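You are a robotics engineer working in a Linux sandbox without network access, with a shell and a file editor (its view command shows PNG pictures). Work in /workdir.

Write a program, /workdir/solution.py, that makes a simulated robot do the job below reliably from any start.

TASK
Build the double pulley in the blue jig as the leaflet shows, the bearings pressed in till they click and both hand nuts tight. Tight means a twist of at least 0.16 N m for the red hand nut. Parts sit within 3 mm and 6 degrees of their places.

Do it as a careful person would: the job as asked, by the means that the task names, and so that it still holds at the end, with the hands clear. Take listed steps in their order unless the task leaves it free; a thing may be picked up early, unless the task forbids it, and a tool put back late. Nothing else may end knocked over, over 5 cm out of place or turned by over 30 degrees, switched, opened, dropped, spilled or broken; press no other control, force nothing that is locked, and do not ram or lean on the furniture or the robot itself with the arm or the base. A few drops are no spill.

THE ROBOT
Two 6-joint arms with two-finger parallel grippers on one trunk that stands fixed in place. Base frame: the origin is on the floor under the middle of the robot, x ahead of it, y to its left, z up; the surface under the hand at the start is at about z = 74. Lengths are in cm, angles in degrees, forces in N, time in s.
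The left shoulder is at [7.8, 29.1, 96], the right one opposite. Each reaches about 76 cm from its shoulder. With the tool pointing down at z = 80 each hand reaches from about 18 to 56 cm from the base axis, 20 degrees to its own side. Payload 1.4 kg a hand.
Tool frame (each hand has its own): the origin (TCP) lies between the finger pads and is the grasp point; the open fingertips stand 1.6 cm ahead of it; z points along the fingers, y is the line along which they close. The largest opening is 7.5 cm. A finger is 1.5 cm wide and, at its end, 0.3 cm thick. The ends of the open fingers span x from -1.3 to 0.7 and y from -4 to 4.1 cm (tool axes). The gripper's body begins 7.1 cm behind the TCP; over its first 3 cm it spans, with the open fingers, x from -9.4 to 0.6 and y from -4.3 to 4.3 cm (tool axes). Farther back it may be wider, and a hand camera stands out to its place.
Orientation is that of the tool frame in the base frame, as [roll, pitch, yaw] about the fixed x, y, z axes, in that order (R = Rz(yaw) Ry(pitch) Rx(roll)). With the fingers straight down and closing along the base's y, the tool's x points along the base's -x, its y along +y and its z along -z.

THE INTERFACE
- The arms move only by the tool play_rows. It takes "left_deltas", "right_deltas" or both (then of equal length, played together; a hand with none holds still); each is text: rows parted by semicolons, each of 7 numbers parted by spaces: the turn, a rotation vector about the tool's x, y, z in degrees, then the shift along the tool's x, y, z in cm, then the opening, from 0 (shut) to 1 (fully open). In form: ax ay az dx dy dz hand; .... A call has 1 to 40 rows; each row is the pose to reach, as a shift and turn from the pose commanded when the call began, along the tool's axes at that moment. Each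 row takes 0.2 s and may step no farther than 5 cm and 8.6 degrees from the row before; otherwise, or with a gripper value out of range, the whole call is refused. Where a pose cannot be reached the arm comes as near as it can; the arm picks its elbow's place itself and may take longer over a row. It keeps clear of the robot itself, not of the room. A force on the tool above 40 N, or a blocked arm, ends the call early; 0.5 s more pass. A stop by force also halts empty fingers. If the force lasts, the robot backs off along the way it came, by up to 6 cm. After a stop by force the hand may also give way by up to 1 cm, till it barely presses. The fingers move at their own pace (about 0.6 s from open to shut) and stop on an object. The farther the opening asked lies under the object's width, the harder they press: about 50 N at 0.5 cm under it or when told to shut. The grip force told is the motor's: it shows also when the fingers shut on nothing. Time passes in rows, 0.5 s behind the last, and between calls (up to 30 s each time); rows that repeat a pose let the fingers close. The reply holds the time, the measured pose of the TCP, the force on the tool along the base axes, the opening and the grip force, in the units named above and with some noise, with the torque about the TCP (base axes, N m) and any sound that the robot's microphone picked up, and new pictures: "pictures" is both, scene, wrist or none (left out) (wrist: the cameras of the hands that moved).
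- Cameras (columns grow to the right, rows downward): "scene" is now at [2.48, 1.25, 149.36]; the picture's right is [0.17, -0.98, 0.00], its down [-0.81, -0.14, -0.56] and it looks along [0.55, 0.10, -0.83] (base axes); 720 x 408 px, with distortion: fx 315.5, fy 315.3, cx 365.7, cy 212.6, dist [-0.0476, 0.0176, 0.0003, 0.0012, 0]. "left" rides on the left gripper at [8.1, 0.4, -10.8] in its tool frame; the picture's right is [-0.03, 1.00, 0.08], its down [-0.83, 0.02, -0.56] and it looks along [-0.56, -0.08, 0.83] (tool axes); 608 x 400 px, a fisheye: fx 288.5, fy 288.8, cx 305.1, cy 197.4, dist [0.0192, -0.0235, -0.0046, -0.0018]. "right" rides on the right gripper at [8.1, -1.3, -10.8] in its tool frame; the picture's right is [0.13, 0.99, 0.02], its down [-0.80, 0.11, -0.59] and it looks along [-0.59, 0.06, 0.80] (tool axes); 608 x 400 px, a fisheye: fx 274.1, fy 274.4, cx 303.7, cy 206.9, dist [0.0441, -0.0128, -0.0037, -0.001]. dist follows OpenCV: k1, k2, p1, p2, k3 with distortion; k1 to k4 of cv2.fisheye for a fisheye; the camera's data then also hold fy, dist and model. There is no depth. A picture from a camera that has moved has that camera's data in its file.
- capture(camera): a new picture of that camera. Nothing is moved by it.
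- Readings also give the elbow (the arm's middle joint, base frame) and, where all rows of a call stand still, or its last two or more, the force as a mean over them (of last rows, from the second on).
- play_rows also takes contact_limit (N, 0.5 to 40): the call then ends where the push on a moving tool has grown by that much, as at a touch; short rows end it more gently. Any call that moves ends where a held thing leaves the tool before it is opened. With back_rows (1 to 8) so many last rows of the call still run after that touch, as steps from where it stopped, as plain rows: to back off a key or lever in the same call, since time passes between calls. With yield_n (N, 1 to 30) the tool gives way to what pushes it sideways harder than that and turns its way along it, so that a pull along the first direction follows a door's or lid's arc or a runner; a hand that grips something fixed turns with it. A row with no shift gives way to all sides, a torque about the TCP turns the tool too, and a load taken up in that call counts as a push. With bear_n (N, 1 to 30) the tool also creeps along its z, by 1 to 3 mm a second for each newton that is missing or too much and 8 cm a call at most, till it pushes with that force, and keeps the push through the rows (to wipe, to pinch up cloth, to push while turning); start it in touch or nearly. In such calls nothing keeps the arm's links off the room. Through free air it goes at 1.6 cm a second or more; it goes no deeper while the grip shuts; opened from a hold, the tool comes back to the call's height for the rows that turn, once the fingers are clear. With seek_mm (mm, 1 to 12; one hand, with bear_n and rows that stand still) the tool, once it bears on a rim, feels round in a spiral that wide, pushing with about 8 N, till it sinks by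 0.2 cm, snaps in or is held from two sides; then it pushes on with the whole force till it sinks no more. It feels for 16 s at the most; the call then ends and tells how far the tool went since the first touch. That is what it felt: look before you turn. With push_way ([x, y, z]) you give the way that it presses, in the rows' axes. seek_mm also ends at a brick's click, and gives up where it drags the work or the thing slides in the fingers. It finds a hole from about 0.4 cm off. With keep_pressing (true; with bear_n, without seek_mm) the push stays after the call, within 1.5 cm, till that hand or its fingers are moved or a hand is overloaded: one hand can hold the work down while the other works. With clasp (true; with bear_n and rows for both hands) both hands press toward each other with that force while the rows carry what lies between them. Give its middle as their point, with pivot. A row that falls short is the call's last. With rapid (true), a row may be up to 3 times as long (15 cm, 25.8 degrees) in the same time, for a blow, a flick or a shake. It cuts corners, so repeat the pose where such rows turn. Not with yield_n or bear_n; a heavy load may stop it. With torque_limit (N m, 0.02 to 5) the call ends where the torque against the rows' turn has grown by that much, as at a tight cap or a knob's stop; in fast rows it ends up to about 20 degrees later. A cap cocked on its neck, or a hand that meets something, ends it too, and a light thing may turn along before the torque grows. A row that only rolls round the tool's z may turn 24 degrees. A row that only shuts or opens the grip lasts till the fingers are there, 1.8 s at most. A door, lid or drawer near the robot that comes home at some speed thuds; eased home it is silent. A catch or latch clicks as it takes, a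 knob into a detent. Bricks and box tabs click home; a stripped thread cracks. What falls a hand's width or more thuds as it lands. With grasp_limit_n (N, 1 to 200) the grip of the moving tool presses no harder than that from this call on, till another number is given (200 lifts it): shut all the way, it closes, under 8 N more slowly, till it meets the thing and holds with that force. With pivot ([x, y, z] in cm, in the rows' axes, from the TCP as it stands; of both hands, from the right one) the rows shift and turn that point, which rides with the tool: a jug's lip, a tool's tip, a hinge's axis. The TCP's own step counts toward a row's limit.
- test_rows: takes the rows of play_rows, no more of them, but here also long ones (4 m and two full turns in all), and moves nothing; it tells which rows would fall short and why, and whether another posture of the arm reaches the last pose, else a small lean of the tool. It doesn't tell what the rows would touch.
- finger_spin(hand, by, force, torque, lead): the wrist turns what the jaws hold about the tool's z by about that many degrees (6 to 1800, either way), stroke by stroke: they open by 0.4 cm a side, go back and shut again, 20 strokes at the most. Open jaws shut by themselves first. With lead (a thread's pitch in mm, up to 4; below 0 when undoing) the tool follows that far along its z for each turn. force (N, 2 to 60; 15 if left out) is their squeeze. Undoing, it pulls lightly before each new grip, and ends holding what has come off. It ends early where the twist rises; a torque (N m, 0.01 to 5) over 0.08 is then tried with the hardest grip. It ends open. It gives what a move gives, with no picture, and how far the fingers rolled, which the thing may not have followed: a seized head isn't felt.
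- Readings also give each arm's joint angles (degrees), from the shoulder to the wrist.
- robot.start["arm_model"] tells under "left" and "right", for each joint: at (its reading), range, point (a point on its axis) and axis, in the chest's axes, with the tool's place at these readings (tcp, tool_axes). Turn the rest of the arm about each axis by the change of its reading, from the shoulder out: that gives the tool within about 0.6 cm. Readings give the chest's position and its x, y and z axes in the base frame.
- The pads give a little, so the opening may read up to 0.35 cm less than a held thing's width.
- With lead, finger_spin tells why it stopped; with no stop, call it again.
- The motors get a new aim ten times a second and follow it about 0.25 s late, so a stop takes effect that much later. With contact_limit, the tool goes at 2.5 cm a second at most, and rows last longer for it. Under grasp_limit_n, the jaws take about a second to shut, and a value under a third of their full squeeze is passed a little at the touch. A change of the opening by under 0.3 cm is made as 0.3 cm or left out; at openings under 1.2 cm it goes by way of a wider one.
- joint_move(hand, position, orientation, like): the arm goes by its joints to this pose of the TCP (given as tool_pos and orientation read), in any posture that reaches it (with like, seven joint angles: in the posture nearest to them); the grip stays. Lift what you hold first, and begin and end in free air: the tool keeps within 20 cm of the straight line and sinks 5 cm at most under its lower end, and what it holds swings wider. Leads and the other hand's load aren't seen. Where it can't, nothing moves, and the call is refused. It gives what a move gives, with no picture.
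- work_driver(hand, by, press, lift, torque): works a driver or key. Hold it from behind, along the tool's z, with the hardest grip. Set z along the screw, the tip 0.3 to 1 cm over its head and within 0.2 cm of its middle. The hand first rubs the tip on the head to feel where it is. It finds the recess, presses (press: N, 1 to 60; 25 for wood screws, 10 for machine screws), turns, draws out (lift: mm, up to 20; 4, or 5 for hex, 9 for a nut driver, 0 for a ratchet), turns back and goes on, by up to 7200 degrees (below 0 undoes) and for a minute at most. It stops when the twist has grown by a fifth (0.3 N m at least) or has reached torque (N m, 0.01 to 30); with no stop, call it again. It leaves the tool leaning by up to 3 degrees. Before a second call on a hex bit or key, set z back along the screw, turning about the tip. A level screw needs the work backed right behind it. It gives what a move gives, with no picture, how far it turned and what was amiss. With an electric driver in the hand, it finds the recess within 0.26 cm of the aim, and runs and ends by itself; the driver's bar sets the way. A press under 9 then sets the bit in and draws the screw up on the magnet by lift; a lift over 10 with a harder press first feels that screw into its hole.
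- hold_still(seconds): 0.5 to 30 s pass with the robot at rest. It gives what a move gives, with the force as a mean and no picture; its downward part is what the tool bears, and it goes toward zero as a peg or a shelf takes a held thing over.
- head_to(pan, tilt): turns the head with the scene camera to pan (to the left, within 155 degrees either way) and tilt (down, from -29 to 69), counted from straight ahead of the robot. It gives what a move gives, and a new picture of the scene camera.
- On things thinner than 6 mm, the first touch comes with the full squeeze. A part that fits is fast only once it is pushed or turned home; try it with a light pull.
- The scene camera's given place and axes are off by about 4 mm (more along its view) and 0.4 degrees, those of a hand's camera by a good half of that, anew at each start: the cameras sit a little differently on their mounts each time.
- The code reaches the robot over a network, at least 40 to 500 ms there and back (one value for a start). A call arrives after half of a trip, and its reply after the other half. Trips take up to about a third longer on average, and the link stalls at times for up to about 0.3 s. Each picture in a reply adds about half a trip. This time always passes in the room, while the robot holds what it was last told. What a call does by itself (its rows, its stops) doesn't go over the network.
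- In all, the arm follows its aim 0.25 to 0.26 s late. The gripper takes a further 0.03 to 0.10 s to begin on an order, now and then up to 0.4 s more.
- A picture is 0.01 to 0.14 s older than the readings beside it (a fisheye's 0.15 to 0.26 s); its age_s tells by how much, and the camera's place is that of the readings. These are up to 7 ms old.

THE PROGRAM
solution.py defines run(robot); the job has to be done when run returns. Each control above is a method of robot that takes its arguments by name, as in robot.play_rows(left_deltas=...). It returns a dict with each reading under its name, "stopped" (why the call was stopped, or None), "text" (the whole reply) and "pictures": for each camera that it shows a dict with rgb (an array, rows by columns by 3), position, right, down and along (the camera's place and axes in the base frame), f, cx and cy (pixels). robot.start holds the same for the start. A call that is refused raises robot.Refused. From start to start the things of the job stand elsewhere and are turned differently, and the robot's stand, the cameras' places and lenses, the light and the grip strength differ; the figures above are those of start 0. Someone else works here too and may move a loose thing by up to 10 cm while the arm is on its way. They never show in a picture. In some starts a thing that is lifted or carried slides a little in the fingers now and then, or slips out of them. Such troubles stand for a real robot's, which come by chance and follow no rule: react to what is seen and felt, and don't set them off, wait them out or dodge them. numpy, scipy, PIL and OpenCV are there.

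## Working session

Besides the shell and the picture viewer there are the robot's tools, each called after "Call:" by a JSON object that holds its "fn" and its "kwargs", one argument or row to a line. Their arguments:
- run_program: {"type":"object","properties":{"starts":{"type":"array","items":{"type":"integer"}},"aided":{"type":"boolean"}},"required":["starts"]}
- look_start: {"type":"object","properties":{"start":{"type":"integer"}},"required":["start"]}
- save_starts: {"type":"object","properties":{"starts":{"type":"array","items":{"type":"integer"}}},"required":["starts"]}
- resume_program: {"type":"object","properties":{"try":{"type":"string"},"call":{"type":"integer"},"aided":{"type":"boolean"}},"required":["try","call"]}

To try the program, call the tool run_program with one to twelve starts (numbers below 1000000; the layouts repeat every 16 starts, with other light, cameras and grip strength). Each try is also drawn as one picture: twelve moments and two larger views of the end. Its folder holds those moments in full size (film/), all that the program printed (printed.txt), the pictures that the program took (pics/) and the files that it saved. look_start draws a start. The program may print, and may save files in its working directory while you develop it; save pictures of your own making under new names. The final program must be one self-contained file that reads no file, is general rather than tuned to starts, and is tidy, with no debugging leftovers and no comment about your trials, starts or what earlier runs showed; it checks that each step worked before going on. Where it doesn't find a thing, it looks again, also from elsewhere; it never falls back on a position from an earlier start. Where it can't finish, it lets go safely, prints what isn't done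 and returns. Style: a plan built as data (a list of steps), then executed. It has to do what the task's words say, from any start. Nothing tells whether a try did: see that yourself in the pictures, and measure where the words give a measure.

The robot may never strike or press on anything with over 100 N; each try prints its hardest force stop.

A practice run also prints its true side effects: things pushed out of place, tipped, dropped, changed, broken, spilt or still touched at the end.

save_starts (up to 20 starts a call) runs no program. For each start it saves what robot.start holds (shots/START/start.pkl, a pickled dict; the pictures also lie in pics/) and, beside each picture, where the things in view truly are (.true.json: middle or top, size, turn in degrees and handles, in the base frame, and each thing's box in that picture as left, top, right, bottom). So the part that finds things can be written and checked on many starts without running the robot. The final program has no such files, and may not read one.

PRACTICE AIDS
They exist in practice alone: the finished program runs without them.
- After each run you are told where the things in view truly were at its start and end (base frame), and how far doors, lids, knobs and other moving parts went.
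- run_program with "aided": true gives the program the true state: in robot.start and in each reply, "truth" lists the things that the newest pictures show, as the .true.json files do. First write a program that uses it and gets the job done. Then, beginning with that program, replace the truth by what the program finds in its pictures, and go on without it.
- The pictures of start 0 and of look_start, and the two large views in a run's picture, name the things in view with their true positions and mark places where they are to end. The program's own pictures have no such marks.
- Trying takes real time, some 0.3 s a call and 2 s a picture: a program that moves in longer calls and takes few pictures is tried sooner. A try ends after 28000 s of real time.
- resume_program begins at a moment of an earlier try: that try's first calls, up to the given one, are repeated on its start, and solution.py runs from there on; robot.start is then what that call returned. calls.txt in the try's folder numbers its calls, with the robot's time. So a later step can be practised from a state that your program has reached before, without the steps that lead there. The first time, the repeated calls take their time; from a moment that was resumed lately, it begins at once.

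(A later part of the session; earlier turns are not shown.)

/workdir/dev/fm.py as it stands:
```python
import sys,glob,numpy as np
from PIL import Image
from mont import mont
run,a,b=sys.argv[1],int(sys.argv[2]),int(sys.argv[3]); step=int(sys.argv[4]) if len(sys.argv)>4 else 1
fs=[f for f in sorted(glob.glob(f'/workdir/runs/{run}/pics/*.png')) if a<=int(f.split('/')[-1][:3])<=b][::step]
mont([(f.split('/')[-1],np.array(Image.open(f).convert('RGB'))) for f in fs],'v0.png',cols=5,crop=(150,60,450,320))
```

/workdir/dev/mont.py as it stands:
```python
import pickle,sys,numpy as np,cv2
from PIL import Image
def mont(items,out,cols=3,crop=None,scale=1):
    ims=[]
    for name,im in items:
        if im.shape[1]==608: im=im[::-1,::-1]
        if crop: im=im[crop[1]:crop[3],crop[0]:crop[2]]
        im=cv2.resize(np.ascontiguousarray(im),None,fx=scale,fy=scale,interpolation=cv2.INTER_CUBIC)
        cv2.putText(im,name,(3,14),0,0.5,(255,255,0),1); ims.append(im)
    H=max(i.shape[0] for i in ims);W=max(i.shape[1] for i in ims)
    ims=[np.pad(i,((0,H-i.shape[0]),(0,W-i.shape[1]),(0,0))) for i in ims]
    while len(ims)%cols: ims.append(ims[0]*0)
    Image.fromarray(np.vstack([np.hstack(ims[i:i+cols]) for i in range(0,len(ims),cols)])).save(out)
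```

Call:
{"fn": "run_program", "kwargs": {
  "starts": [272,273,274,275,276,277,278,279,280,281,282,283]
}}

```text
start 272: the program ran to its end; ended at 2000 s after 739 calls; force stops 0; side effects: none; picture: runs/067_start272/film.png
truly, at the start (base frame, cm): studded side plate middle [39.7, 19.4, 77.1], turned 121.0 degrees; orange cable guard middle [48.9, 30.5, 76.0], turned 45.0 degrees; drilled side plate middle [48.9, -11.9, 75.3], turned 107.0 degrees; brass bush middle [32.6, 12.8, 75.0], turned 42.0 degrees; black pulley wheel middle [58.0, 45.3, 75.0], turned -142.0 degrees; white spacer middle [39.5, 31.9, 74.5], turned -131.0 degrees; brass bush middle [34.1, -6.1, 75.0], turned 139.0 degrees; black pulley wheel middle [46.4, -29.7, 75.0], turned 59.0 degrees; white spacer middle [37.8, 37.4, 74.5], turned -98.0 degrees; ball bearing middle [60.1, 14.0, 74.5], turned 78.0 degrees; red hand nut middle [29.6, 36.0, 75.1], turned -111.0 degrees; ball bearing middle [35.6, -15.3, 74.5], turned 2.0 degrees; red hand nut middle [62.7, -7.7, 75.1], turned 166.0 degrees; plate rest middle [48.3, -11.8, 74.5], turned -70.0 degrees
truly, at the end (base frame, cm): studded side plate middle [51.8, 11.5, 79.1], turned 93.0 degrees; orange cable guard middle [51.8, 11.5, 78.4], turned 93.0 degrees; drilled side plate middle [51.8, 11.5, 80.6], turned 92.0 degrees; black pulley wheel middle [51.6, 16.0, 78.2], turned 154.0 degrees; black pulley wheel middle [52.0, 7.0, 78.2], turned 114.0 degrees; red hand nut middle [51.7, 16.1, 82.1], turned 39.0 degrees; red hand nut middle [52.0, 7.1, 82.1], turned 111.0 degrees
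To put the first bush on: the bush does not show between the fingers.
The pulley is built.

start 273: the program ran to its end; ended at 1734 s after 781 calls; force stops 0; side effects: none; picture: runs/067_start273/film.png
truly, at the start (base frame, cm): studded side plate middle [68.4, 36.3, 76.5], turned -79.0 degrees; orange cable guard middle [61.0, 4.1, 75.4], turned -94.0 degrees; drilled side plate middle [63.6, -17.7, 74.9], turned 129.0 degrees; brass bush middle [40.8, -10.3, 74.4], turned -8.0 degrees; black pulley wheel middle [37.1, -22.2, 74.5], turned -22.0 degrees; white spacer middle [35.7, -1.6, 73.9], turned 32.0 degrees; brass bush middle [52.2, -15.7, 74.4], turned 50.0 degrees; black pulley wheel middle [51.8, 39.2, 74.5], turned 120.0 degrees; white spacer middle [64.6, -30.4, 73.9], turned 3.0 degrees; ball bearing middle [38.2, 14.8, 73.9], turned -141.0 degrees; red hand nut middle [41.5, 11.4, 74.6], turned -169.0 degrees; ball bearing middle [32.1, 10.3, 73.9], turned -139.0 degrees; red hand nut middle [27.9, 33.8, 74.6], turned -88.0 degrees; plate rest middle [63.3, -18.0, 74.0], turned -68.0 degrees
truly, at the end (base frame, cm): studded side plate middle [52.6, 3.7, 78.4], turned -83.0 degrees; orange cable guard middle [52.7, 3.6, 77.7], turned -82.0 degrees; drilled side plate middle [52.7, 3.6, 79.9], turned 97.0 degrees; black pulley wheel middle [53.2, -0.8, 77.5], turned 30.0 degrees; black pulley wheel middle [52.1, 8.1, 77.5], turned 63.0 degrees; ball bearing middle [53.2, -0.8, 78.3], turned -151.0 degrees; red hand nut middle [52.0, 8.2, 81.4], turned 112.0 degrees; ball bearing middle [52.1, 8.1, 78.3], turned -124.0 degrees; red hand nut middle [53.2, -0.6, 81.4], turned 112.0 degrees; yellow weight plate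 middle [28.9, 82.7, 77.1], turned 8.0 degrees; red weight plate middle [28.2, 87.0, 79.0], turned 8.0 degrees; blue weight plate middle [27.6, 91.4, 77.9], turned 8.0 degrees
To put the second bearing on: the bearing is not where it was.
The pulley is built.

start 274: the program ran to its end; ended at 2031 s after 792 calls; force stops 0; side effects: none; picture: runs/067_start274/film.png
truly, at the start (base frame, cm): studded side plate middle [44.0, 27.6, 76.7], turned 93.0 degrees; orange cable guard middle [39.5, 16.6, 75.6], turned -167.0 degrees; drilled side plate middle [58.3, -20.5, 74.9], turned -59.0 degrees; brass bush middle [42.1, -29.9, 74.6], turned -147.0 degrees; black pulley wheel middle [38.6, 3.4, 74.6], turned -119.0 degrees; white spacer middle [33.3, -4.6, 74.0], turned -68.0 degrees; brass bush middle [33.7, -25.7, 74.6], turned 105.0 degrees; black pulley wheel middle [35.3, -39.1, 74.6], turned 70.0 degrees; white spacer middle [32.3, -0.3, 74.0], turned 154.0 degrees; ball bearing middle [60.7, 18.9, 74.0], turned -12.0 degrees; red hand nut middle [31.4, 17.8, 74.7], turned -14.0 degrees; ball bearing middle [58.1, -3.9, 74.0], turned 62.0 degrees; red hand nut middle [41.1, -8.9, 74.7], turned -11.0 degrees; plate rest middle [58.4, -20.2, 74.1], turned -76.0 degrees
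truly, at the end (base frame, cm): studded side plate middle [51.4, -0.3, 78.7], turned 86.0 degrees; orange cable guard middle [51.4, -0.3, 77.9], turned -95.0 degrees; drilled side plate middle [51.4, -0.3, 80.2], turned 86.0 degrees; black pulley wheel middle [51.7, 4.2, 77.8], turned -136.0 degrees; black pulley wheel middle [51.1, -4.8, 77.8], turned 138.0 degrees; ball bearing middle [51.1, -4.8, 78.6], turned -37.0 degrees; red hand nut middle [51.2, -4.8, 81.7], turned 10.0 degrees; ball bearing middle [51.7, 4.2, 78.6], turned 124.0 degrees; red hand nut middle [51.8, 4.4, 81.7], turned 58.0 degrees; yellow weight plate middle [44.2, 81.9, 77.2], turned -4.0 degrees; red weight plate middle [44.5, 86.3, 79.1], turned -4.0 degrees
The pulley is built.

start 275: the program ran to its end; ended at 1859 s after 846 calls; force stops 0; side effects: none; picture: runs/067_start275/film.png
truly, at the start (base frame, cm): studded side plate middle [65.0, -10.1, 77.8], turned -63.0 degrees; orange cable guard middle [36.4, 13.8, 76.7], turned -152.0 degrees; drilled side plate middle [64.2, -33.1, 76.0], turned 95.0 degrees; brass bush middle [50.3, 13.5, 75.7], turned 149.0 degrees; black pulley wheel middle [53.3, -27.6, 75.7], turned 138.0 degrees; white spacer middle [38.5, 0.4, 75.1], turned -28.0 degrees; brass bush middle [47.0, 8.6, 75.7], turned 109.0 degrees; black pulley wheel middle [49.2, -36.7, 75.7], turned 53.0 degrees; white spacer middle [35.8, -20.0, 75.1], turned -123.0 degrees; ball bearing middle [33.7, 23.0, 75.1], turned -160.0 degrees; red hand nut middle [46.5, 22.5, 75.8], turned -73.0 degrees; ball bearing middle [44.4, -8.5, 75.1], turned 109.0 degrees; red hand nut middle [39.4, -24.6, 75.8], turned 55.0 degrees; plate rest middle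 [63.7, -33.5, 75.2], turned -76.0 degrees
truly, at the end (base frame, cm): studded side plate middle [52.7, -8.5, 79.8], turned -90.0 degrees; orange cable guard middle [52.7, -8.5, 79.0], turned 90.0 degrees; drilled side plate middle [52.7, -8.5, 81.3], turned -90.0 degrees; black pulley wheel middle [52.7, -4.0, 78.9], turned -162.0 degrees; black pulley wheel middle [52.7, -13.1, 78.9], turned 116.0 degrees; ball bearing middle [52.7, -13.1, 79.7], turned 153.0 degrees; red hand nut middle [52.8, -13.1, 82.8], turned -37.0 degrees; ball bearing middle [52.7, -4.0, 79.7], turned 130.0 degrees; red hand nut middle [52.6, -4.0, 82.8], turned 180.0 degrees; yellow weight plate middle [39.4, 72.8, 78.3], turned 1.0 degrees; red weight plate middle [39.3, 77.2, 80.2], turned 1.0 degrees; blue weight plate middle [39.3, 81.6, 79.1], turned 1.0 degrees; slotted plate holder middle [39.3, 83.8, 75.9], turned -89.0 degrees
To press the second bearing in till it clicks: the bearing did not click.
The pulley is built.

start 276: the program ran to its end; ended at 1436 s after 609 calls; force stops 0; side effects: none; picture: runs/067_start276/film.png
truly, at the start (base frame, cm): studded side plate middle [57.5, -10.4, 77.8], turned -157.0 degrees; orange cable guard middle [28.6, -48.7, 76.6], turned -94.0 degrees; drilled side plate middle [44.6, -58.3, 76.1], turned 61.0 degrees; brass bush middle [41.5, -26.6, 75.6], turned 88.0 degrees; black pulley wheel middle [70.6, -26.2, 75.7], turned -55.0 degrees; white spacer middle [42.9, -19.9, 75.1], turned -172.0 degrees; brass bush middle [61.2, -49.7, 75.6], turned 160.0 degrees; black pulley wheel middle [35.8, -45.3, 75.7], turned 123.0 degrees; white spacer middle [47.4, -64.3, 75.1], turned 46.0 degrees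; ball bearing middle [49.3, 2.1, 75.1], turned -145.0 degrees; red hand nut middle [30.8, -38.1, 75.8], turned -118.0 degrees; ball bearing middle [41.8, -37.3, 75.1], turned -121.0 degrees; red hand nut middle [62.3, -36.2, 75.8], turned -101.0 degrees; plate rest middle [44.2, -58.4, 75.2], turned -99.0 degrees
truly, at the end (base frame, cm): studded side plate middle [50.6, -38.1, 79.7], turned -122.0 degrees; orange cable guard middle [50.5, -38.1, 79.0], turned -122.0 degrees; drilled side plate middle [50.6, -38.1, 81.3], turned -122.0 degrees; brass bush middle [52.9, -34.2, 78.0], turned 84.0 degrees; black pulley wheel middle [48.2, -41.9, 78.8], turned -35.0 degrees; white spacer middle [52.9, -34.2, 80.6], turned 169.0 degrees; brass bush middle [48.2, -41.9, 78.0], turned 166.0 degrees; black pulley wheel middle [53.0, -34.3, 78.8], turned -178.0 degrees; ball bearing middle [53.0, -34.3, 79.6], turned 169.0 degrees; red hand nut middle [52.9, -34.4, 82.7], turned -140.0 degrees; ball bearing middle [48.2, -41.9, 79.6], turned -86.0 degrees; red hand nut middle [48.0, -42.0, 82.7], turned -140.0 degrees; plate rest middle [44.1, -58.4, 75.2], turned -99.0 degrees
The pulley is built.

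start 277: the program ran to its end; ended at 2004 s after 857 calls; force stops 0; side effects: none; picture: runs/067_start277/film.png
truly, at the start (base frame, cm): studded side plate middle [59.7, 4.7, 78.0], turned -132.0 degrees; orange cable guard middle [61.9, -22.1, 76.9], turned 30.0 degrees; drilled side plate middle [50.6, -37.9, 76.3], turned 116.0 degrees; brass bush middle [39.0, -15.8, 76.0], turned 114.0 degrees; black pulley wheel middle [43.6, 20.1, 76.0], turned 150.0 degrees; white spacer middle [30.8, -50.0, 75.5], turned -123.0 degrees; brass bush middle [36.2, -0.8, 76.0], turned 19.0 degrees; black pulley wheel middle [31.3, -33.7, 76.0], turned -33.0 degrees; white spacer middle [28.2, -27.8, 75.5], turned 120.0 degrees; ball bearing middle [62.1, -6.2, 75.5], turned 67.0 degrees; red hand nut middle [30.0, -11.6, 76.1], turned 144.0 degrees; ball bearing middle [41.3, -34.9, 75.5], turned 87.0 degrees; red hand nut middle [47.6, -58.6, 76.1], turned 95.0 degrees; plate rest middle [50.9, -38.4, 75.6], turned -75.0 degrees
truly, at the end (base frame, cm): studded side plate middle [51.3, -17.0, 79.9], turned -101.0 degrees; orange cable guard middle [51.2, -17.0, 79.2], turned 78.0 degrees; drilled side plate middle [51.3, -17.0, 81.3], turned -101.0 degrees; black pulley wheel middle [50.4, -21.3, 79.0], turned 128.0 degrees; white spacer middle [52.1, -12.8, 80.7], turned -63.0 degrees; brass bush middle [50.4, -21.2, 78.2], turned -24.0 degrees; black pulley wheel middle [52.1, -12.8, 79.0], turned 56.0 degrees; white spacer middle [50.5, -21.2, 80.7], turned 70.0 degrees; ball bearing middle [50.4, -21.3, 79.8], turned 64.0 degrees; red hand nut middle [50.6, -21.3, 82.7], turned -31.0 degrees; red hand nut middle [52.2, -12.7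, 82.7], turned 72.0 degrees; yellow weight plate middle [54.2, 65.4, 78.7], turned -11.0 degrees; red weight plate middle [55.0, 69.7, 80.5], turned -11.0 degrees; plate rest middle [50.9, -38.4, 75.6], turned -75.0 degrees; blue weight plate middle [55.8, 74.1, 79.5], turned -11.0 degrees
To press the second bearing in till it clicks: the bearing did not click.
The pulley is built.

start 278: the program ran to its end; ended at 1932 s after 744 calls; force stops 0; side effects: none; picture: runs/067_start278/film.png
truly, at the start (base frame, cm): studded side plate middle [54.4, 37.3, 76.4], turned -11.0 degrees; orange cable guard middle [33.5, 27.4, 75.3], turned -29.0 degrees; drilled side plate middle [51.9, -21.8, 74.6], turned -65.0 degrees; brass bush middle [46.6, 24.7, 74.3], turned -55.0 degrees; black pulley wheel middle [37.9, 35.9, 74.3], turned -4.0 degrees; white spacer middle [45.1, 19.1, 73.7], turned 48.0 degrees; brass bush middle [31.6, 13.5, 74.3], turned 45.0 degrees; black pulley wheel middle [39.2, -21.2, 74.3], turned 107.0 degrees; white spacer middle [36.7, -9.8, 73.7], turned -110.0 degrees; ball bearing middle [53.0, 8.3, 73.7], turned -149.0 degrees; red hand nut middle [32.4, -31.2, 74.4], turned -173.0 degrees; ball bearing middle [30.9, 8.6, 73.7], turned -105.0 degrees; red hand nut middle [33.0, 0.2, 74.4], turned 67.0 degrees; plate rest middle [52.2, -22.2, 73.8], turned -92.0 degrees
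truly, at the end (base frame, cm): studded side plate middle [45.6, 4.7, 78.3], turned -90.0 degrees; orange cable guard middle [45.6, 4.7, 77.6], turned -90.0 degrees; drilled side plate middle [45.5, 4.7, 79.9], turned 90.0 degrees; black pulley wheel middle [45.5, 9.2, 77.4], turned -83.0 degrees; black pulley wheel middle [45.6, 0.3, 77.4], turned 158.0 degrees; red hand nut middle [45.7, 0.3, 81.3], turned 37.0 degrees; red hand nut middle [45.5, 9.0, 81.3], turned -107.0 degrees; yellow weight plate middle [31.6, 85.9, 76.9], turned 1.0 degrees; red weight plate middle [31.5, 90.3, 78.8], turned 1.0 degrees; blue weight plate middle [31.5, 94.7, 77.7], turned 1.0 degrees
To lay the studded plate in the jig: the left arm was stopped: stopped in row 9 (left hand): the held thing left the tool; the commanded pose is now the measured one.
To put the second bush on: the left arm was stopped: stopped in row 10 (left hand): the held thing left the tool; the commanded pose is now the measured one.
To put the second bearing on: the bearing does not show between the fingers.
The pulley is built.

start 279: the program ran to its end; ended at 1956 s after 897 calls; force stops 0; side effects: none; picture: runs/067_start279/film.png
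truly, at the start (base frame, cm): studded side plate middle [62.7, 10.7, 76.5], turned -59.0 degrees; orange cable guard middle [67.4, 22.1, 75.4], turned 66.0 degrees; drilled side plate middle [56.0, -21.6, 74.6], turned 129.0 degrees; brass bush middle [55.9, 25.9, 74.4], turned 56.0 degrees; black pulley wheel middle [43.3, 30.3, 74.4], turned -55.0 degrees; white spacer middle [51.3, 18.6, 73.8], turned -113.0 degrees; brass bush middle [57.3, -30.6, 74.4], turned 0.0 degrees; black pulley wheel middle [33.5, -8.5, 74.4], turned 180.0 degrees; white spacer middle [45.8, -1.4, 73.8], turned 109.0 degrees; ball bearing middle [38.5, -1.7, 73.8], turned 83.0 degrees; red hand nut middle [43.2, 8.5, 74.5], turned 124.0 degrees; red hand nut middle [33.1, 11.1, 74.5], turned 51.0 degrees
truly, at the end (base frame, cm): studded side plate middle [52.9, 3.3, 78.4], turned -84.0 degrees; orange cable guard middle [52.9, 3.3, 77.7], turned 96.0 degrees; drilled side plate middle [53.0, 3.4, 79.9], turned -84.0 degrees; black pulley wheel middle [53.3, -1.1, 77.5], turned -104.0 degrees; black pulley wheel middle [52.4, 7.7, 77.5], turned -173.0 degrees; ball bearing middle [52.4, 7.7, 78.3], turned 104.0 degrees; red hand nut middle [52.3, 7.6, 81.4], turned -145.0 degrees; ball bearing middle [53.3, -1.1, 78.3], turned 97.0 degrees; red hand nut middle [53.3, -1.1, 81.4], turned 144.0 degrees; yellow weight plate middle [30.7, 82.8, 77.0], turned 7.0 degrees
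To lay the studded plate in the jig: the studded plate does not go on.
To put the second bush on: the right arm was stopped: stopped in row 9 (right hand): the held thing left the tool; the commanded pose is now the measured one.
The pulley is built.

start 280: the program ran to its end; ended at 2478 s after 1035 calls; force stops 0; side effects: none; picture: runs/067_start280/film.png
truly, at the start (base frame, cm): studded side plate middle [66.8, 33.8, 77.0], turned -128.0 degrees; orange cable guard middle [30.2, -15.1, 75.9], turned -159.0 degrees; drilled side plate middle [60.1, -16.7, 75.4], turned 82.0 degrees; brass bush middle [33.4, 15.8, 75.0], turned -142.0 degrees; black pulley wheel middle [46.8, 42.7, 75.0], turned 137.0 degrees; white spacer middle [35.1, 37.6, 74.5], turned -62.0 degrees; brass bush middle [37.2, -14.2, 75.0], turned 122.0 degrees; black pulley wheel middle [36.6, -21.2, 75.0], turned 63.0 degrees; white spacer middle [58.5, 8.2, 74.5], turned 152.0 degrees; ball bearing middle [35.5, 28.4, 74.5], turned 117.0 degrees; red hand nut middle [37.0, 3.3, 75.1], turned 159.0 degrees; ball bearing middle [45.5, 15.9, 74.5], turned 85.0 degrees; red hand nut middle [34.2, -4.9, 75.1], turned 68.0 degrees; plate rest middle [59.9, -17.2, 74.6], turned -73.0 degrees
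truly, at the end (base frame, cm): studded side plate middle [52.1, 5.3, 78.8], turned -94.0 degrees; orange cable guard middle [52.1, 5.3, 78.1], turned -94.0 degrees; drilled side plate middle [52.0, 5.3, 80.3], turned 86.0 degrees; black pulley wheel middle [52.3, 9.5, 78.0], turned 56.0 degrees; black pulley wheel middle [51.8, 1.0, 78.0], turned 104.0 degrees; red hand nut middle [52.3, 9.6, 81.6], turned 115.0 degrees; red hand nut middle [51.9, 1.1, 81.6], turned 13.0 degrees; yellow weight plate middle [43.8, 87.3, 77.7], turned -3.0 degrees
To lay the studded plate in the jig: the studded plate does not go on.
To lay the studded plate in the jig: the studded plate does not go on.
To lay the studded plate in the jig: the left arm was stopped: stopped in row 8 (left hand): the held thing left the tool; the commanded pose is now the measured one.
The pulley is built.

start 281: the program ran to its end; ended at 1195 s after 528 calls; force stops 0; side effects: none; picture: runs/067_start281/film.png
truly, at the start (base frame, cm): studded side plate middle [52.0, 30.8, 77.1], turned -97.0 degrees; orange cable guard middle [37.4, 19.7, 76.0], turned 158.0 degrees; drilled side plate middle [52.3, -17.6, 75.4], turned 67.0 degrees; brass bush middle [62.4, -11.5, 75.0], turned 118.0 degrees; black pulley wheel middle [34.2, 45.5, 75.0], turned 124.0 degrees; white spacer middle [62.1, 12.8, 74.4], turned -29.0 degrees; brass bush middle [39.9, 28.1, 75.0], turned 126.0 degrees; black pulley wheel middle [44.4, -28.3, 75.0], turned -54.0 degrees; white spacer middle [31.0, -11.7, 74.4], turned -6.0 degrees; ball bearing middle [60.5, 7.3, 74.4], turned -84.0 degrees; red hand nut middle [33.0, 31.4, 75.1], turned -13.0 degrees; ball bearing middle [33.3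, -24.6, 74.4], turned -165.0 degrees; red hand nut middle [31.0, 9.7, 75.1], turned -86.0 degrees; plate rest middle [52.8, -17.6, 74.6], turned -122.0 degrees
truly, at the end (base frame, cm): studded side plate middle [52.0, 9.4, 79.1], turned -89.0 degrees; orange cable guard middle [52.0, 9.4, 78.3], turned 91.0 degrees; drilled side plate middle [60.2, 8.5, 74.1], turned 91.0 degrees; black pulley wheel middle [51.9, 14.0, 78.2], turned 39.0 degrees; white spacer middle [51.9, 13.9, 79.9], turned -37.0 degrees; black pulley wheel middle [52.1, 4.8, 78.2], turned -11.0 degrees; white spacer middle [52.1, 4.8, 79.9], turned 10.0 degrees; ball bearing middle [51.9, 14.0, 79.0], turned -77.0 degrees; red hand nut middle [33.0, 31.4, 75.1], turned -13.0 degrees; ball bearing middle [52.1, 4.8, 79.0], turned -161.0 degrees; red hand nut middle [31.0, 9.7, 75.1], turned -86.0 degrees; yellow weight plate middle [37.9, 90.5, 77.6], turned 1.0 degrees
To lay the drilled plate on: the right arm was stopped: stopped in row 7 (right hand): the held thing left the tool; the commanded pose is now the measured one.
To lay the drilled plate on: the right arm was stopped: stopped in row 6 (right hand): the held thing left the tool; the commanded pose is now the measured one.
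To lay the drilled plate on: the left arm was stopped: stopped in row 10 (left hand): the held thing left the tool; the commanded pose is now the measured one.
To lay the drilled plate on: no hand can get at the drilled plate.
To lay the drilled plate on: no hand can get at the drilled plate.
To lay the drilled plate on: no hand can get at the drilled plate.
To lay the drilled plate on: no hand can get at the drilled plate.
Not done: lay the drilled plate on; put the first hand nut on; put the second hand nut on; tighten the first hand nut; tighten the second hand nut; make sure that the first hand nut is still tight.

start 282: the program ran to its end; ended at 1917 s after 924 calls; force stops 0; side effects: none; picture: runs/067_start282/film.png
truly, at the start (base frame, cm): studded side plate middle [71.2, 2.0, 76.3], turned 64.0 degrees; orange cable guard middle [35.3, -33.8, 75.2], turned 55.0 degrees; drilled side plate middle [52.0, -45.6, 74.6], turned -43.0 degrees; brass bush middle [44.9, -32.0, 74.2], turned 1.0 degrees; black pulley wheel middle [61.6, 21.4, 74.2], turned 39.0 degrees; white spacer middle [44.0, 23.9, 73.6], turned -79.0 degrees; brass bush middle [46.1, 17.5, 74.2], turned -35.0 degrees; black pulley wheel middle [40.3, -53.2, 74.2], turned 40.0 degrees; white spacer middle [61.1, -50.1, 73.6], turned -151.0 degrees; ball bearing middle [51.2, 21.7, 73.6], turned -159.0 degrees; red hand nut middle [42.8, -37.3, 74.3], turned 31.0 degrees; ball bearing middle [67.1, -17.0, 73.6], turned 151.0 degrees; red hand nut middle [37.9, -8.9, 74.3], turned 174.0 degrees; plate rest middle [51.5, -45.7, 73.8], turned -79.0 degrees
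truly, at the end (base frame, cm): studded side plate middle [56.4, -16.1, 78.2], turned 75.0 degrees; orange cable guard middle [56.4, -16.1, 77.5], turned 76.0 degrees; drilled side plate middle [56.4, -16.1, 79.7], turned 76.0 degrees; black pulley wheel middle [55.3, -20.4, 77.3], turned 34.0 degrees; white spacer middle [55.3, -20.4, 79.0], turned -127.0 degrees; black pulley wheel middle [57.4, -11.8, 77.3], turned 132.0 degrees; ball bearing middle [55.3, -20.4, 78.1], turned 137.0 degrees; red hand nut middle [55.4, -20.5, 81.1], turned -40.0 degrees; red hand nut middle [57.6, -11.7, 81.1], turned 33.0 degrees; plate rest middle [51.5, -45.7, 73.8], turned -79.0 degrees
To put the second bush on: the bush does not show between the fingers.
The pulley is built.

start 283: the program ran to its end; ended at 1669 s after 687 calls; force stops 0; side effects: none; picture: runs/067_start283/film.png
truly, at the start (base frame, cm): studded side plate middle [57.1, 7.8, 76.6], turned 115.0 degrees; orange cable guard middle [59.4, -3.6, 75.5], turned -4.0 degrees; drilled side plate middle [54.7, -36.1, 75.0], turned 88.0 degrees; brass bush middle [37.6, -11.3, 74.6], turned -126.0 degrees; black pulley wheel middle [58.5, 23.3, 74.6], turned -76.0 degrees; white spacer middle [34.7, 10.1, 74.1], turned -59.0 degrees; brass bush middle [62.4, 0.0, 74.6], turned 11.0 degrees; black pulley wheel middle [26.1, -42.2, 74.6], turned -22.0 degrees; white spacer middle [31.3, -14.9, 74.1], turned -64.0 degrees; ball bearing middle [34.7, -5.1, 74.1], turned 136.0 degrees; red hand nut middle [49.4, 24.1, 74.7], turned -70.0 degrees; ball bearing middle [47.7, -36.0, 74.1], turned 120.0 degrees; red hand nut middle [28.7, -34.1, 74.7], turned 132.0 degrees; plate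 rest middle [54.5, -35.6, 74.2], turned -67.0 degrees; yellow weight plate middle [50.6, 72.8, 77.3], turned -10.0 degrees; red weight plate middle [51.4, 77.2, 79.1], turned -10.0 degrees
truly, at the end (base frame, cm): studded side plate middle [49.1, -9.6, 78.5], turned 80.0 degrees; orange cable guard middle [49.1, -9.7, 77.8], turned 79.0 degrees; drilled side plate middle [49.1, -9.6, 79.9], turned -101.0 degrees; black pulley wheel middle [48.3, -13.9, 77.6], turned -116.0 degrees; black pulley wheel middle [49.9, -5.4, 77.6], turned 101.0 degrees; ball bearing middle [48.3, -13.9, 78.4], turned 97.0 degrees; red hand nut middle [48.4, -13.8, 81.3], turned 30.0 degrees; ball bearing middle [49.9, -5.4, 78.4], turned 146.0 degrees; red hand nut middle [49.8, -5.5, 81.3], turned -114.0 degrees; yellow weight plate middle [50.6, 72.8, 77.3], turned -10.0 degrees; red weight plate middle [51.4, 77.2, 79.1], turned -10.0 degrees; blue weight plate middle [52.1, 81.5, 78.1], turned -10.0 degrees; plate rest middle [54.5, -35.6, 74.2], turned -67.0 degrees
The pulley is built.
```

```bash
cd /workdir/dev && ls ../runs/067_start281/pics/*.png | xargs -n1 basename | sort -n | tail -62 | tr '\n' ' '; python3 fm.py 067_start281 440 545 2
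```

```text
408_left.png 410_left.png 413_left.png 415_left.png 417_left.png 419_left.png 421_left.png 423_left.png 426_left.png 428_left.png 431_left.png 434_right.png 436_right.png 438_right.png 440_right.png 442_right.png 449_right.png 452_right.png 456_right.png 459_right.png 462_right.png 464_right.png 466_right.png 468_right.png 470_right.png 476_right.png 479_right.png 483_right.png 488_right.png 491_right.png 493_right.png 495_right.png 497_right.png 499_right.png 501_right.png 504_right.png 506_right.png 511_right.png 514_left.png 516_left.png 518_left.png 520_left.png 522_left.png 530_left.png 533_left.png 536_left.png 538_left.png 541_left.png 544_left.png 548_left.png 550_left.png 553_left.png 556_left.png 559_left.png 562_left.png 565_left.png 568_left.png 571_left.png 573_left.png 576_left.png 580_left.png 584_left.png 
```

View /workdir/dev/v0.png

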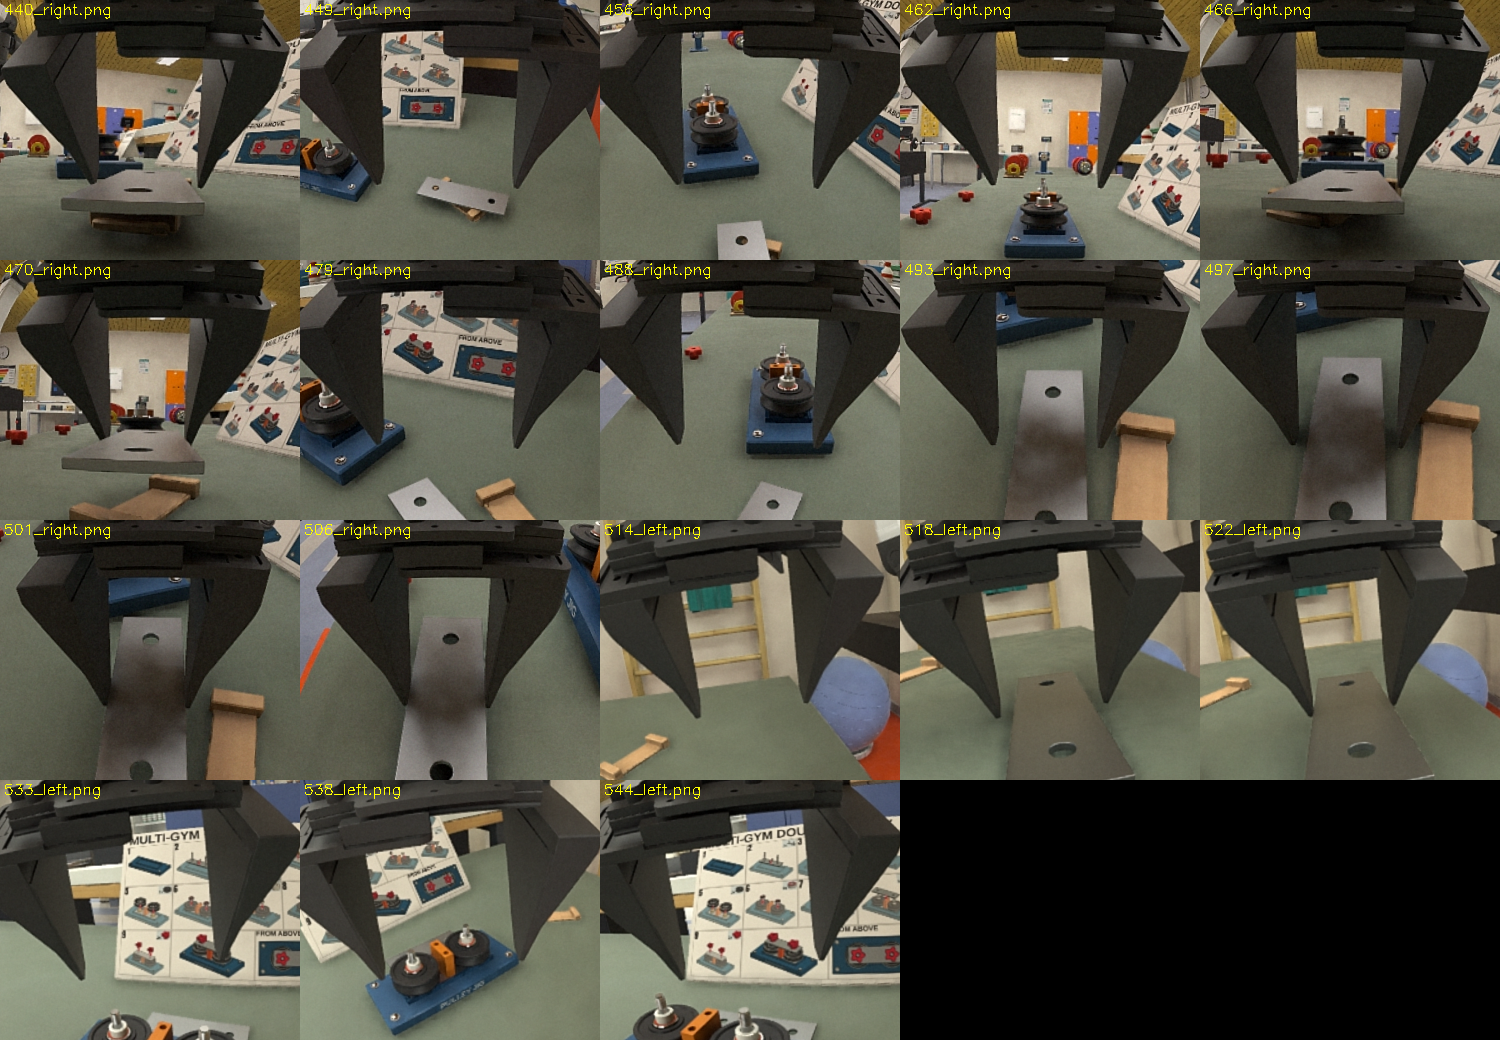

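```bash
cd /workdir && for f in runs/0{38,40,47,55,62,64,66,67}_*/printed.txt; do l=$(grep -E "left the tool|slipped" $f | sed -E 's/To (put|lay|stand|bring) the (first |second )?//; s/ (on|in the jig|on its pins):.*row ([0-9]+).*/@\2/; s/:.*slipped.*/@s/' | tr '\n' ';'); [ -n "$l" ] && echo "$(dirname $f | cut -d/ -f2) $l"; done; cat src/g_robot.py
```

```text
038_start201 drilled plate@7;
038_start205 drilled plate@9;
038_start208 hand nut on@s;
047_start226 drilled plate@9;
047_start229 guard@9;wheel@11;
047_start235 bush@5;bush@9;
055_start236 studded plate@8;wheel@7;
055_start243 wheel@8;hand nut@5;
055_start245 wheel@6;
062_start251 wheel@11;
062_start253 wheel@8;
062_start259 hand nut@13;
064_start261 bearing@16;
064_start264 bush@8;bush@15;
064_start267 bush@8;bush@9;drilled plate@8;
064_start269 hand nut@8;
064_start270 bush@9;drilled plate@12;
067_start278 studded plate@9;bush@10;
067_start279 bush@9;
067_start280 studded plate@8;
067_start281 drilled plate@7;drilled plate@6;drilled plate@10;
# --------------------------------------------------------------------------------------
# Moving the arms. Goals are true poses; the belief turns them into what the motors read.
# --------------------------------------------------------------------------------------

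FULL_OPENING = 7.5
TRAVEL_HEIGHT = 11.5
PINCH = np.array([-0.1, 0.0, 1.0])  # the middle of the pads' ends
FINGERTIPS = np.array([[0.65, 0.0, 1.62], [-0.5, 0.0, 1.62]])
FRICTION_LAG = np.array([0.26, 0.5, 0.4, 0.33, 0.2, 0.29])
STIFFNESS = np.radians([8000, 8000, 8000, 1000, 1000, 1000])  # N cm for a degree
BACKLASH = np.array([0.17, 0, 0, 0, 0.1, 0.1])


class Setback(Exception):
    """A step went wrong and has to be tried afresh."""


def eased(count):
    """Shares of a way, from just after 0 up to 1, that start and end gently."""
    return (1 - np.cos(np.linspace(0, np.pi, count + 1)[1:])) / 2


class Body:
    """The robot, its latest readings and the belief that they feed."""

    def __init__(self, robot):
        self.robot, self.belief, self.readings, self.clicks = robot, Belief(), dict(robot.start), 0
        self.arms, self.in_use = {side: Arm(self, side) for side in SHOULDERS}, None

    def call(self, control, **arguments):
        try:
            reply = getattr(self.robot, control)(**arguments)
        except self.robot.Refused as refusal:
            raise Setback(f"the robot refused {control}: {refusal}") from refusal
        self.readings.update(reply)
        self.clicks += len(re.findall(r"heard:.*(?:snap|click)", reply["text"]))
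        for side, arm in self.arms.items():
            self.belief.read(side, arm.angles)
        return reply

    def aim_at_readings(self):
        """A stop or a move by the joints leaves both arms aiming at where they are."""
        for arm in self.arms.values():
            arm.command = arm.reading

    def use(self, side):
        """One arm, with the other out of its way."""
        for arm in self.arms.values():
            if arm.side != side:
                arm.park()
        self.in_use = self.arms[side]
        return self.in_use


class Arm:
    def __init__(self, body, side):
        self.body, self.belief, self.side = body, body.belief, side
        self.command, self.command_is_known, self.gap = self.reading, True, FULL_OPENING
        self.held, self.grip, self.held_width = None, None, 0.0
        self.mount_is_known = False

    def sensed(self, name):
        return np.asarray(self.body.readings[f"{self.side}_{name}"], float)

    @property
    def reading(self):
        return pose(self.sensed("tool_pos"), Rotation.from_euler("xyz", self.sensed("orientation"), True).as_matrix())

    @property
    def angles(self):
        return joint_angles(self.side, self.reading)

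    @property
    def opening(self):
        return float(self.sensed("opening"))

    @property
    def twist(self):
        """The torque, in N m, that withstands a clockwise turn about the upright."""
        return self.sensed("moment")[2]

    @property
    def place(self):
        return self.belief.place(self.side)

    @property
    def load(self):
        """The pose of the held thing in the tool's frame."""
        return self.belief.relative(self.held, self.side).place

    def play(self, commands, **options):
        """Send poses as the motors read them, one a row. Returns why it stopped, or None."""
        rows = [self.command]
        for command in commands:
            start, step = rows[-1], difference(command, rows[-1])
            count = int(max(np.linalg.norm(step[:3]) / 4.8, np.degrees(np.linalg.norm(step[3:])) / 8.3)) + 1
            rows += [nudged(start, step * (index + 1) / count) for index in range(count)]
        for first in range(1, len(rows), 40):
            steps = inverse(self.command) @ np.array(rows[first:first + 40])
            table = [[*np.degrees(rotation_vector(step[:3, :3])), *step[:3, 3], self.gap / FULL_OPENING] for step in steps]
            text = "; ".join(" ".join(f"{value:.4f}" for value in row) for row in table)
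            reply = self.body.call("play_rows", **{f"{self.side}_deltas": text}, **options)
            stopped = reply["stopped"] or ("out of reach" if "out of reach" in reply["text"] else None)
            if stopped:
                self.command_is_known = False
                self.body.aim_at_readings()
                return stopped
            self.command = rows[first:first + 40][-1]
        return None

    def strain(self, angles, force, point):
        """How far the soft joints must be told to go on for a point on the tool to exert a force."""
        return force @ joint_slopes(link_frames(self.side, angles), point)[:3] / STIFFNESS

    def play_angles(self, path, **options):
        if self.held:
            weight, middle = self.held.kind.weight * self.belief.scale ** 3, apply(self.load, Z)
            path = [angles + self.strain(angles, weight * Z, middle) for angles in path]
        return self.play([link_frames(self.side, angles)[-1] for angles in np.clip(path, *JOINT_RANGES.T)], **options)

    def move(self, path):
        stopped = self.play_angles(path)
        if stopped:
            raise Setback(f"the {self.side} arm was stopped: {stopped}")

    def shut(self):
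        self.gap = 0.0
        self.play([self.command] * 2)

    def open(self, gap):
        """Stop pressing on anything, and open the fingers."""
        self.held, self.gap = None, min(gap, FULL_OPENING)
        self.play_angles([self.angles] * 2)

    def swing(self, goal):
        """Move briskly by the joints to a true pose, without dipping on the way."""
        start, end = self.angles, self.belief.angles_for(self.side, goal)
        tools = [link_frames(self.side, angles)[-1] for angles in np.linspace(start, end, 7)]
        steps = np.array([difference(*pair) for pair in itertools.pairwise(tools)]).reshape(-1, 2, 3)
        shares = np.r_[eased(int(6 * (np.linalg.norm(steps, axis=2) / [2.2, np.radians(5.0)]).max()) + 2), 1]
        path = np.array([link_frames(self.side, start + (end - start) * share)[-1] for share in shares])
        path[:, 2, 3] = np.maximum(path[:, 2, 3], min(tools[0][2, 3], tools[-1][2, 3]))
        self.move(joint_angles(self.side, path))

    def glide(self, goal, stride=0.5):
        """Move on a straight line to a true pose, leading each joint by its friction."""
        start, step = self.place, difference(goal, self.place)
        count = int(max(np.linalg.norm(step[:3]) / stride, np.degrees(np.linalg.norm(step[3:])) / 4)) + 3
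        shares = np.r_[0, eased(count)]
        path = self.belief.angles_for(self.side, np.array([nudged(start, step * share) for share in shares]))
        leads = FRICTION_LAG * np.tanh(np.diff(path, axis=0) / np.diff(shares)[:, None] / 0.08)
        self.move([*(path[1:] + leads), path[-1] + leads[-1], path[-1]])

    def rub(self, centre, push, radius, twist, turns=4):
        """Bear down lightly on the held thing and circle with it round a true pose, outward and back."""
        point, shares = self.load[:3, 3], np.linspace(0, 1, 8 * turns + 1)
        sizes, phases = np.interp(shares, [0, 0.7, 1], [0, 1, 0]), 2 * np.pi * turns * shares
        steps = np.zeros((len(shares), 6))
        steps[:, [0, 1, 5]] = np.c_[radius * np.cos(phases), radius * np.sin(phases), np.radians(twist) * np.sin(0.62 * phases)]
        tools = [nudged(centre @ pose(point), size * step) @ pose(-point) for size, step in zip(sizes, steps)]
        path = self.belief.angles_for(self.side, np.array(tools))
        leads = (FRICTION_LAG + BACKLASH) * np.tanh(np.diff(path, axis=0) / 0.05)
        pressed = self.strain(path[0], -push * Z, point)
        self.move([*(path[1:] + leads + pressed), path[-1] + pressed])

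    def push(self, point, most):
        """Press down with a point of the tool, harder and harder, then ease off. Returns whether it clicked."""
        angles, clicks, force, stopped = self.angles, self.body.clicks, 0, None
        while force < most and self.body.clicks == clicks and not stopped:
            stopped = self.play_angles([angles + self.strain(angles, -(force + more) * Z, point) for more in (1.3, 2.7, 4)])
            force += 4
        self.play_angles([angles + self.strain(angles, -less * Z, point) for less in np.linspace(0 if stopped else force, 0, 8)[1:]])
        return self.body.clicks > clicks

    def orbit(self, start, axis, yaws, push=0.0, **options):
        """Go through a true pose's turns about the upright through a point. Returns why it stopped, or None."""
        path = self.belief.angles_for(self.side, np.array([spin(axis, yaw) @ start for yaw in yaws]))
        return self.play_angles([angles + self.strain(angles, -push * Z, PINCH) for angles in path], **options)

    def within_reach(self, tool):
        """A pose, drawn in toward the shoulder as far as it takes to reach it."""
        inward = unit((SHOULDERS[self.side] - tool[:3, 3]) * [1, 1, 0])
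        tools = np.array([shifted(tool, inward * distance) for distance in np.arange(0, 20, 0.25)])
        angles = self.belief.angles_for(self.side, tools)
        return tools[np.argmax((joint_margin(angles) > 1.5) & (angles[:, 2] > 34))]

    def above(self, tool):
        """The pose over a given one at which the fingers and their load pass over everything."""
        points = np.vstack([FINGERTIPS, apply(self.load, self.held.kind.rims)]) if self.held else FINGERTIPS
        lowest = apply(tool, points)[:, 2].min() - self.belief.table
        return self.within_reach(shifted(tool, max(TRAVEL_HEIGHT - lowest, 0) * Z))

    def rise(self):
        if self.above(self.place)[2, 3] > self.place[2, 3] + 0.7:
            self.glide(self.above(self.place), stride=1.0)
        if not self.command_is_known:
            # After a stop the motors' aim is known only roughly; a move to a stated pose fixes it again.
            self.command_is_known = True
            self.body.aim_at_readings()
            self.body.call("joint_move", hand=self.side, position=self.sensed("tool_pos").tolist(),
                           orientation=self.sensed("orientation").tolist())

    def travel(self, tool, gap=None):
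        """Go up, and across to above a true pose."""
        self.rise()
        self.gap = self.gap if gap is None else gap
        self.swing(self.above(tool))

    def park(self):
        outward = np.sign(SHOULDERS[self.side][1])
        parked = pose([22, 55 * outward, 98], tool_axes(55 * outward, 0))
        if np.linalg.norm(difference(parked, self.place)[:3]) > 4:
            self.travel(parked, FULL_OPENING)
```

```bash
cd /workdir && grep -l "studded plate does not" runs/0{38,40,47,55,62,64,66,67}_*/printed.txt; cd dev; ls ../runs/067_start280/pics/*.png | xargs -n1 basename | sort -n | head -130 | sed 's/.png//; s/_left/l/; s/_right/r/' | tr '\n' ' '; python3 fm.py 067_start280 50 250 5
```

```text
runs/067_start279/printed.txt
runs/067_start280/printed.txt
000l 000r 000_scene 006_scene 007_scene 010l 013l 018r 021r 026l 029l 031l 034l 036l 038l 041l 045l 047l 052l 056l 058l 061l 063l 065l 068l 070l 072l 075l 079l 081l 084l 086l 089l 091l 094l 096l 098l 101l 103l 106l 108l 110l 113l 115l 118l 120l 122l 125l 127l 129l 132l 134l 136l 139l 142l 144l 150l 153l 157l 160l 163l 165l 167l 169l 171l 173l 177l 179l 181l 183l 186l 188l 190l 192l 194l 197l 199l 201l 203l 205l 208l 210l 212l 214l 216l 219l 221l 223l 225l 227l 230l 232l 235l 237l 243l 246l 249l 253l 255l 257l 259l 262l 264l 266l 271l 274l 277l 281l 283l 285l 287l 289l 292l 294l 296l 299l 301l 303l 305l 308l 311l 313l 315l 317l 319l 321l 323l 326l 328l 330l 
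```

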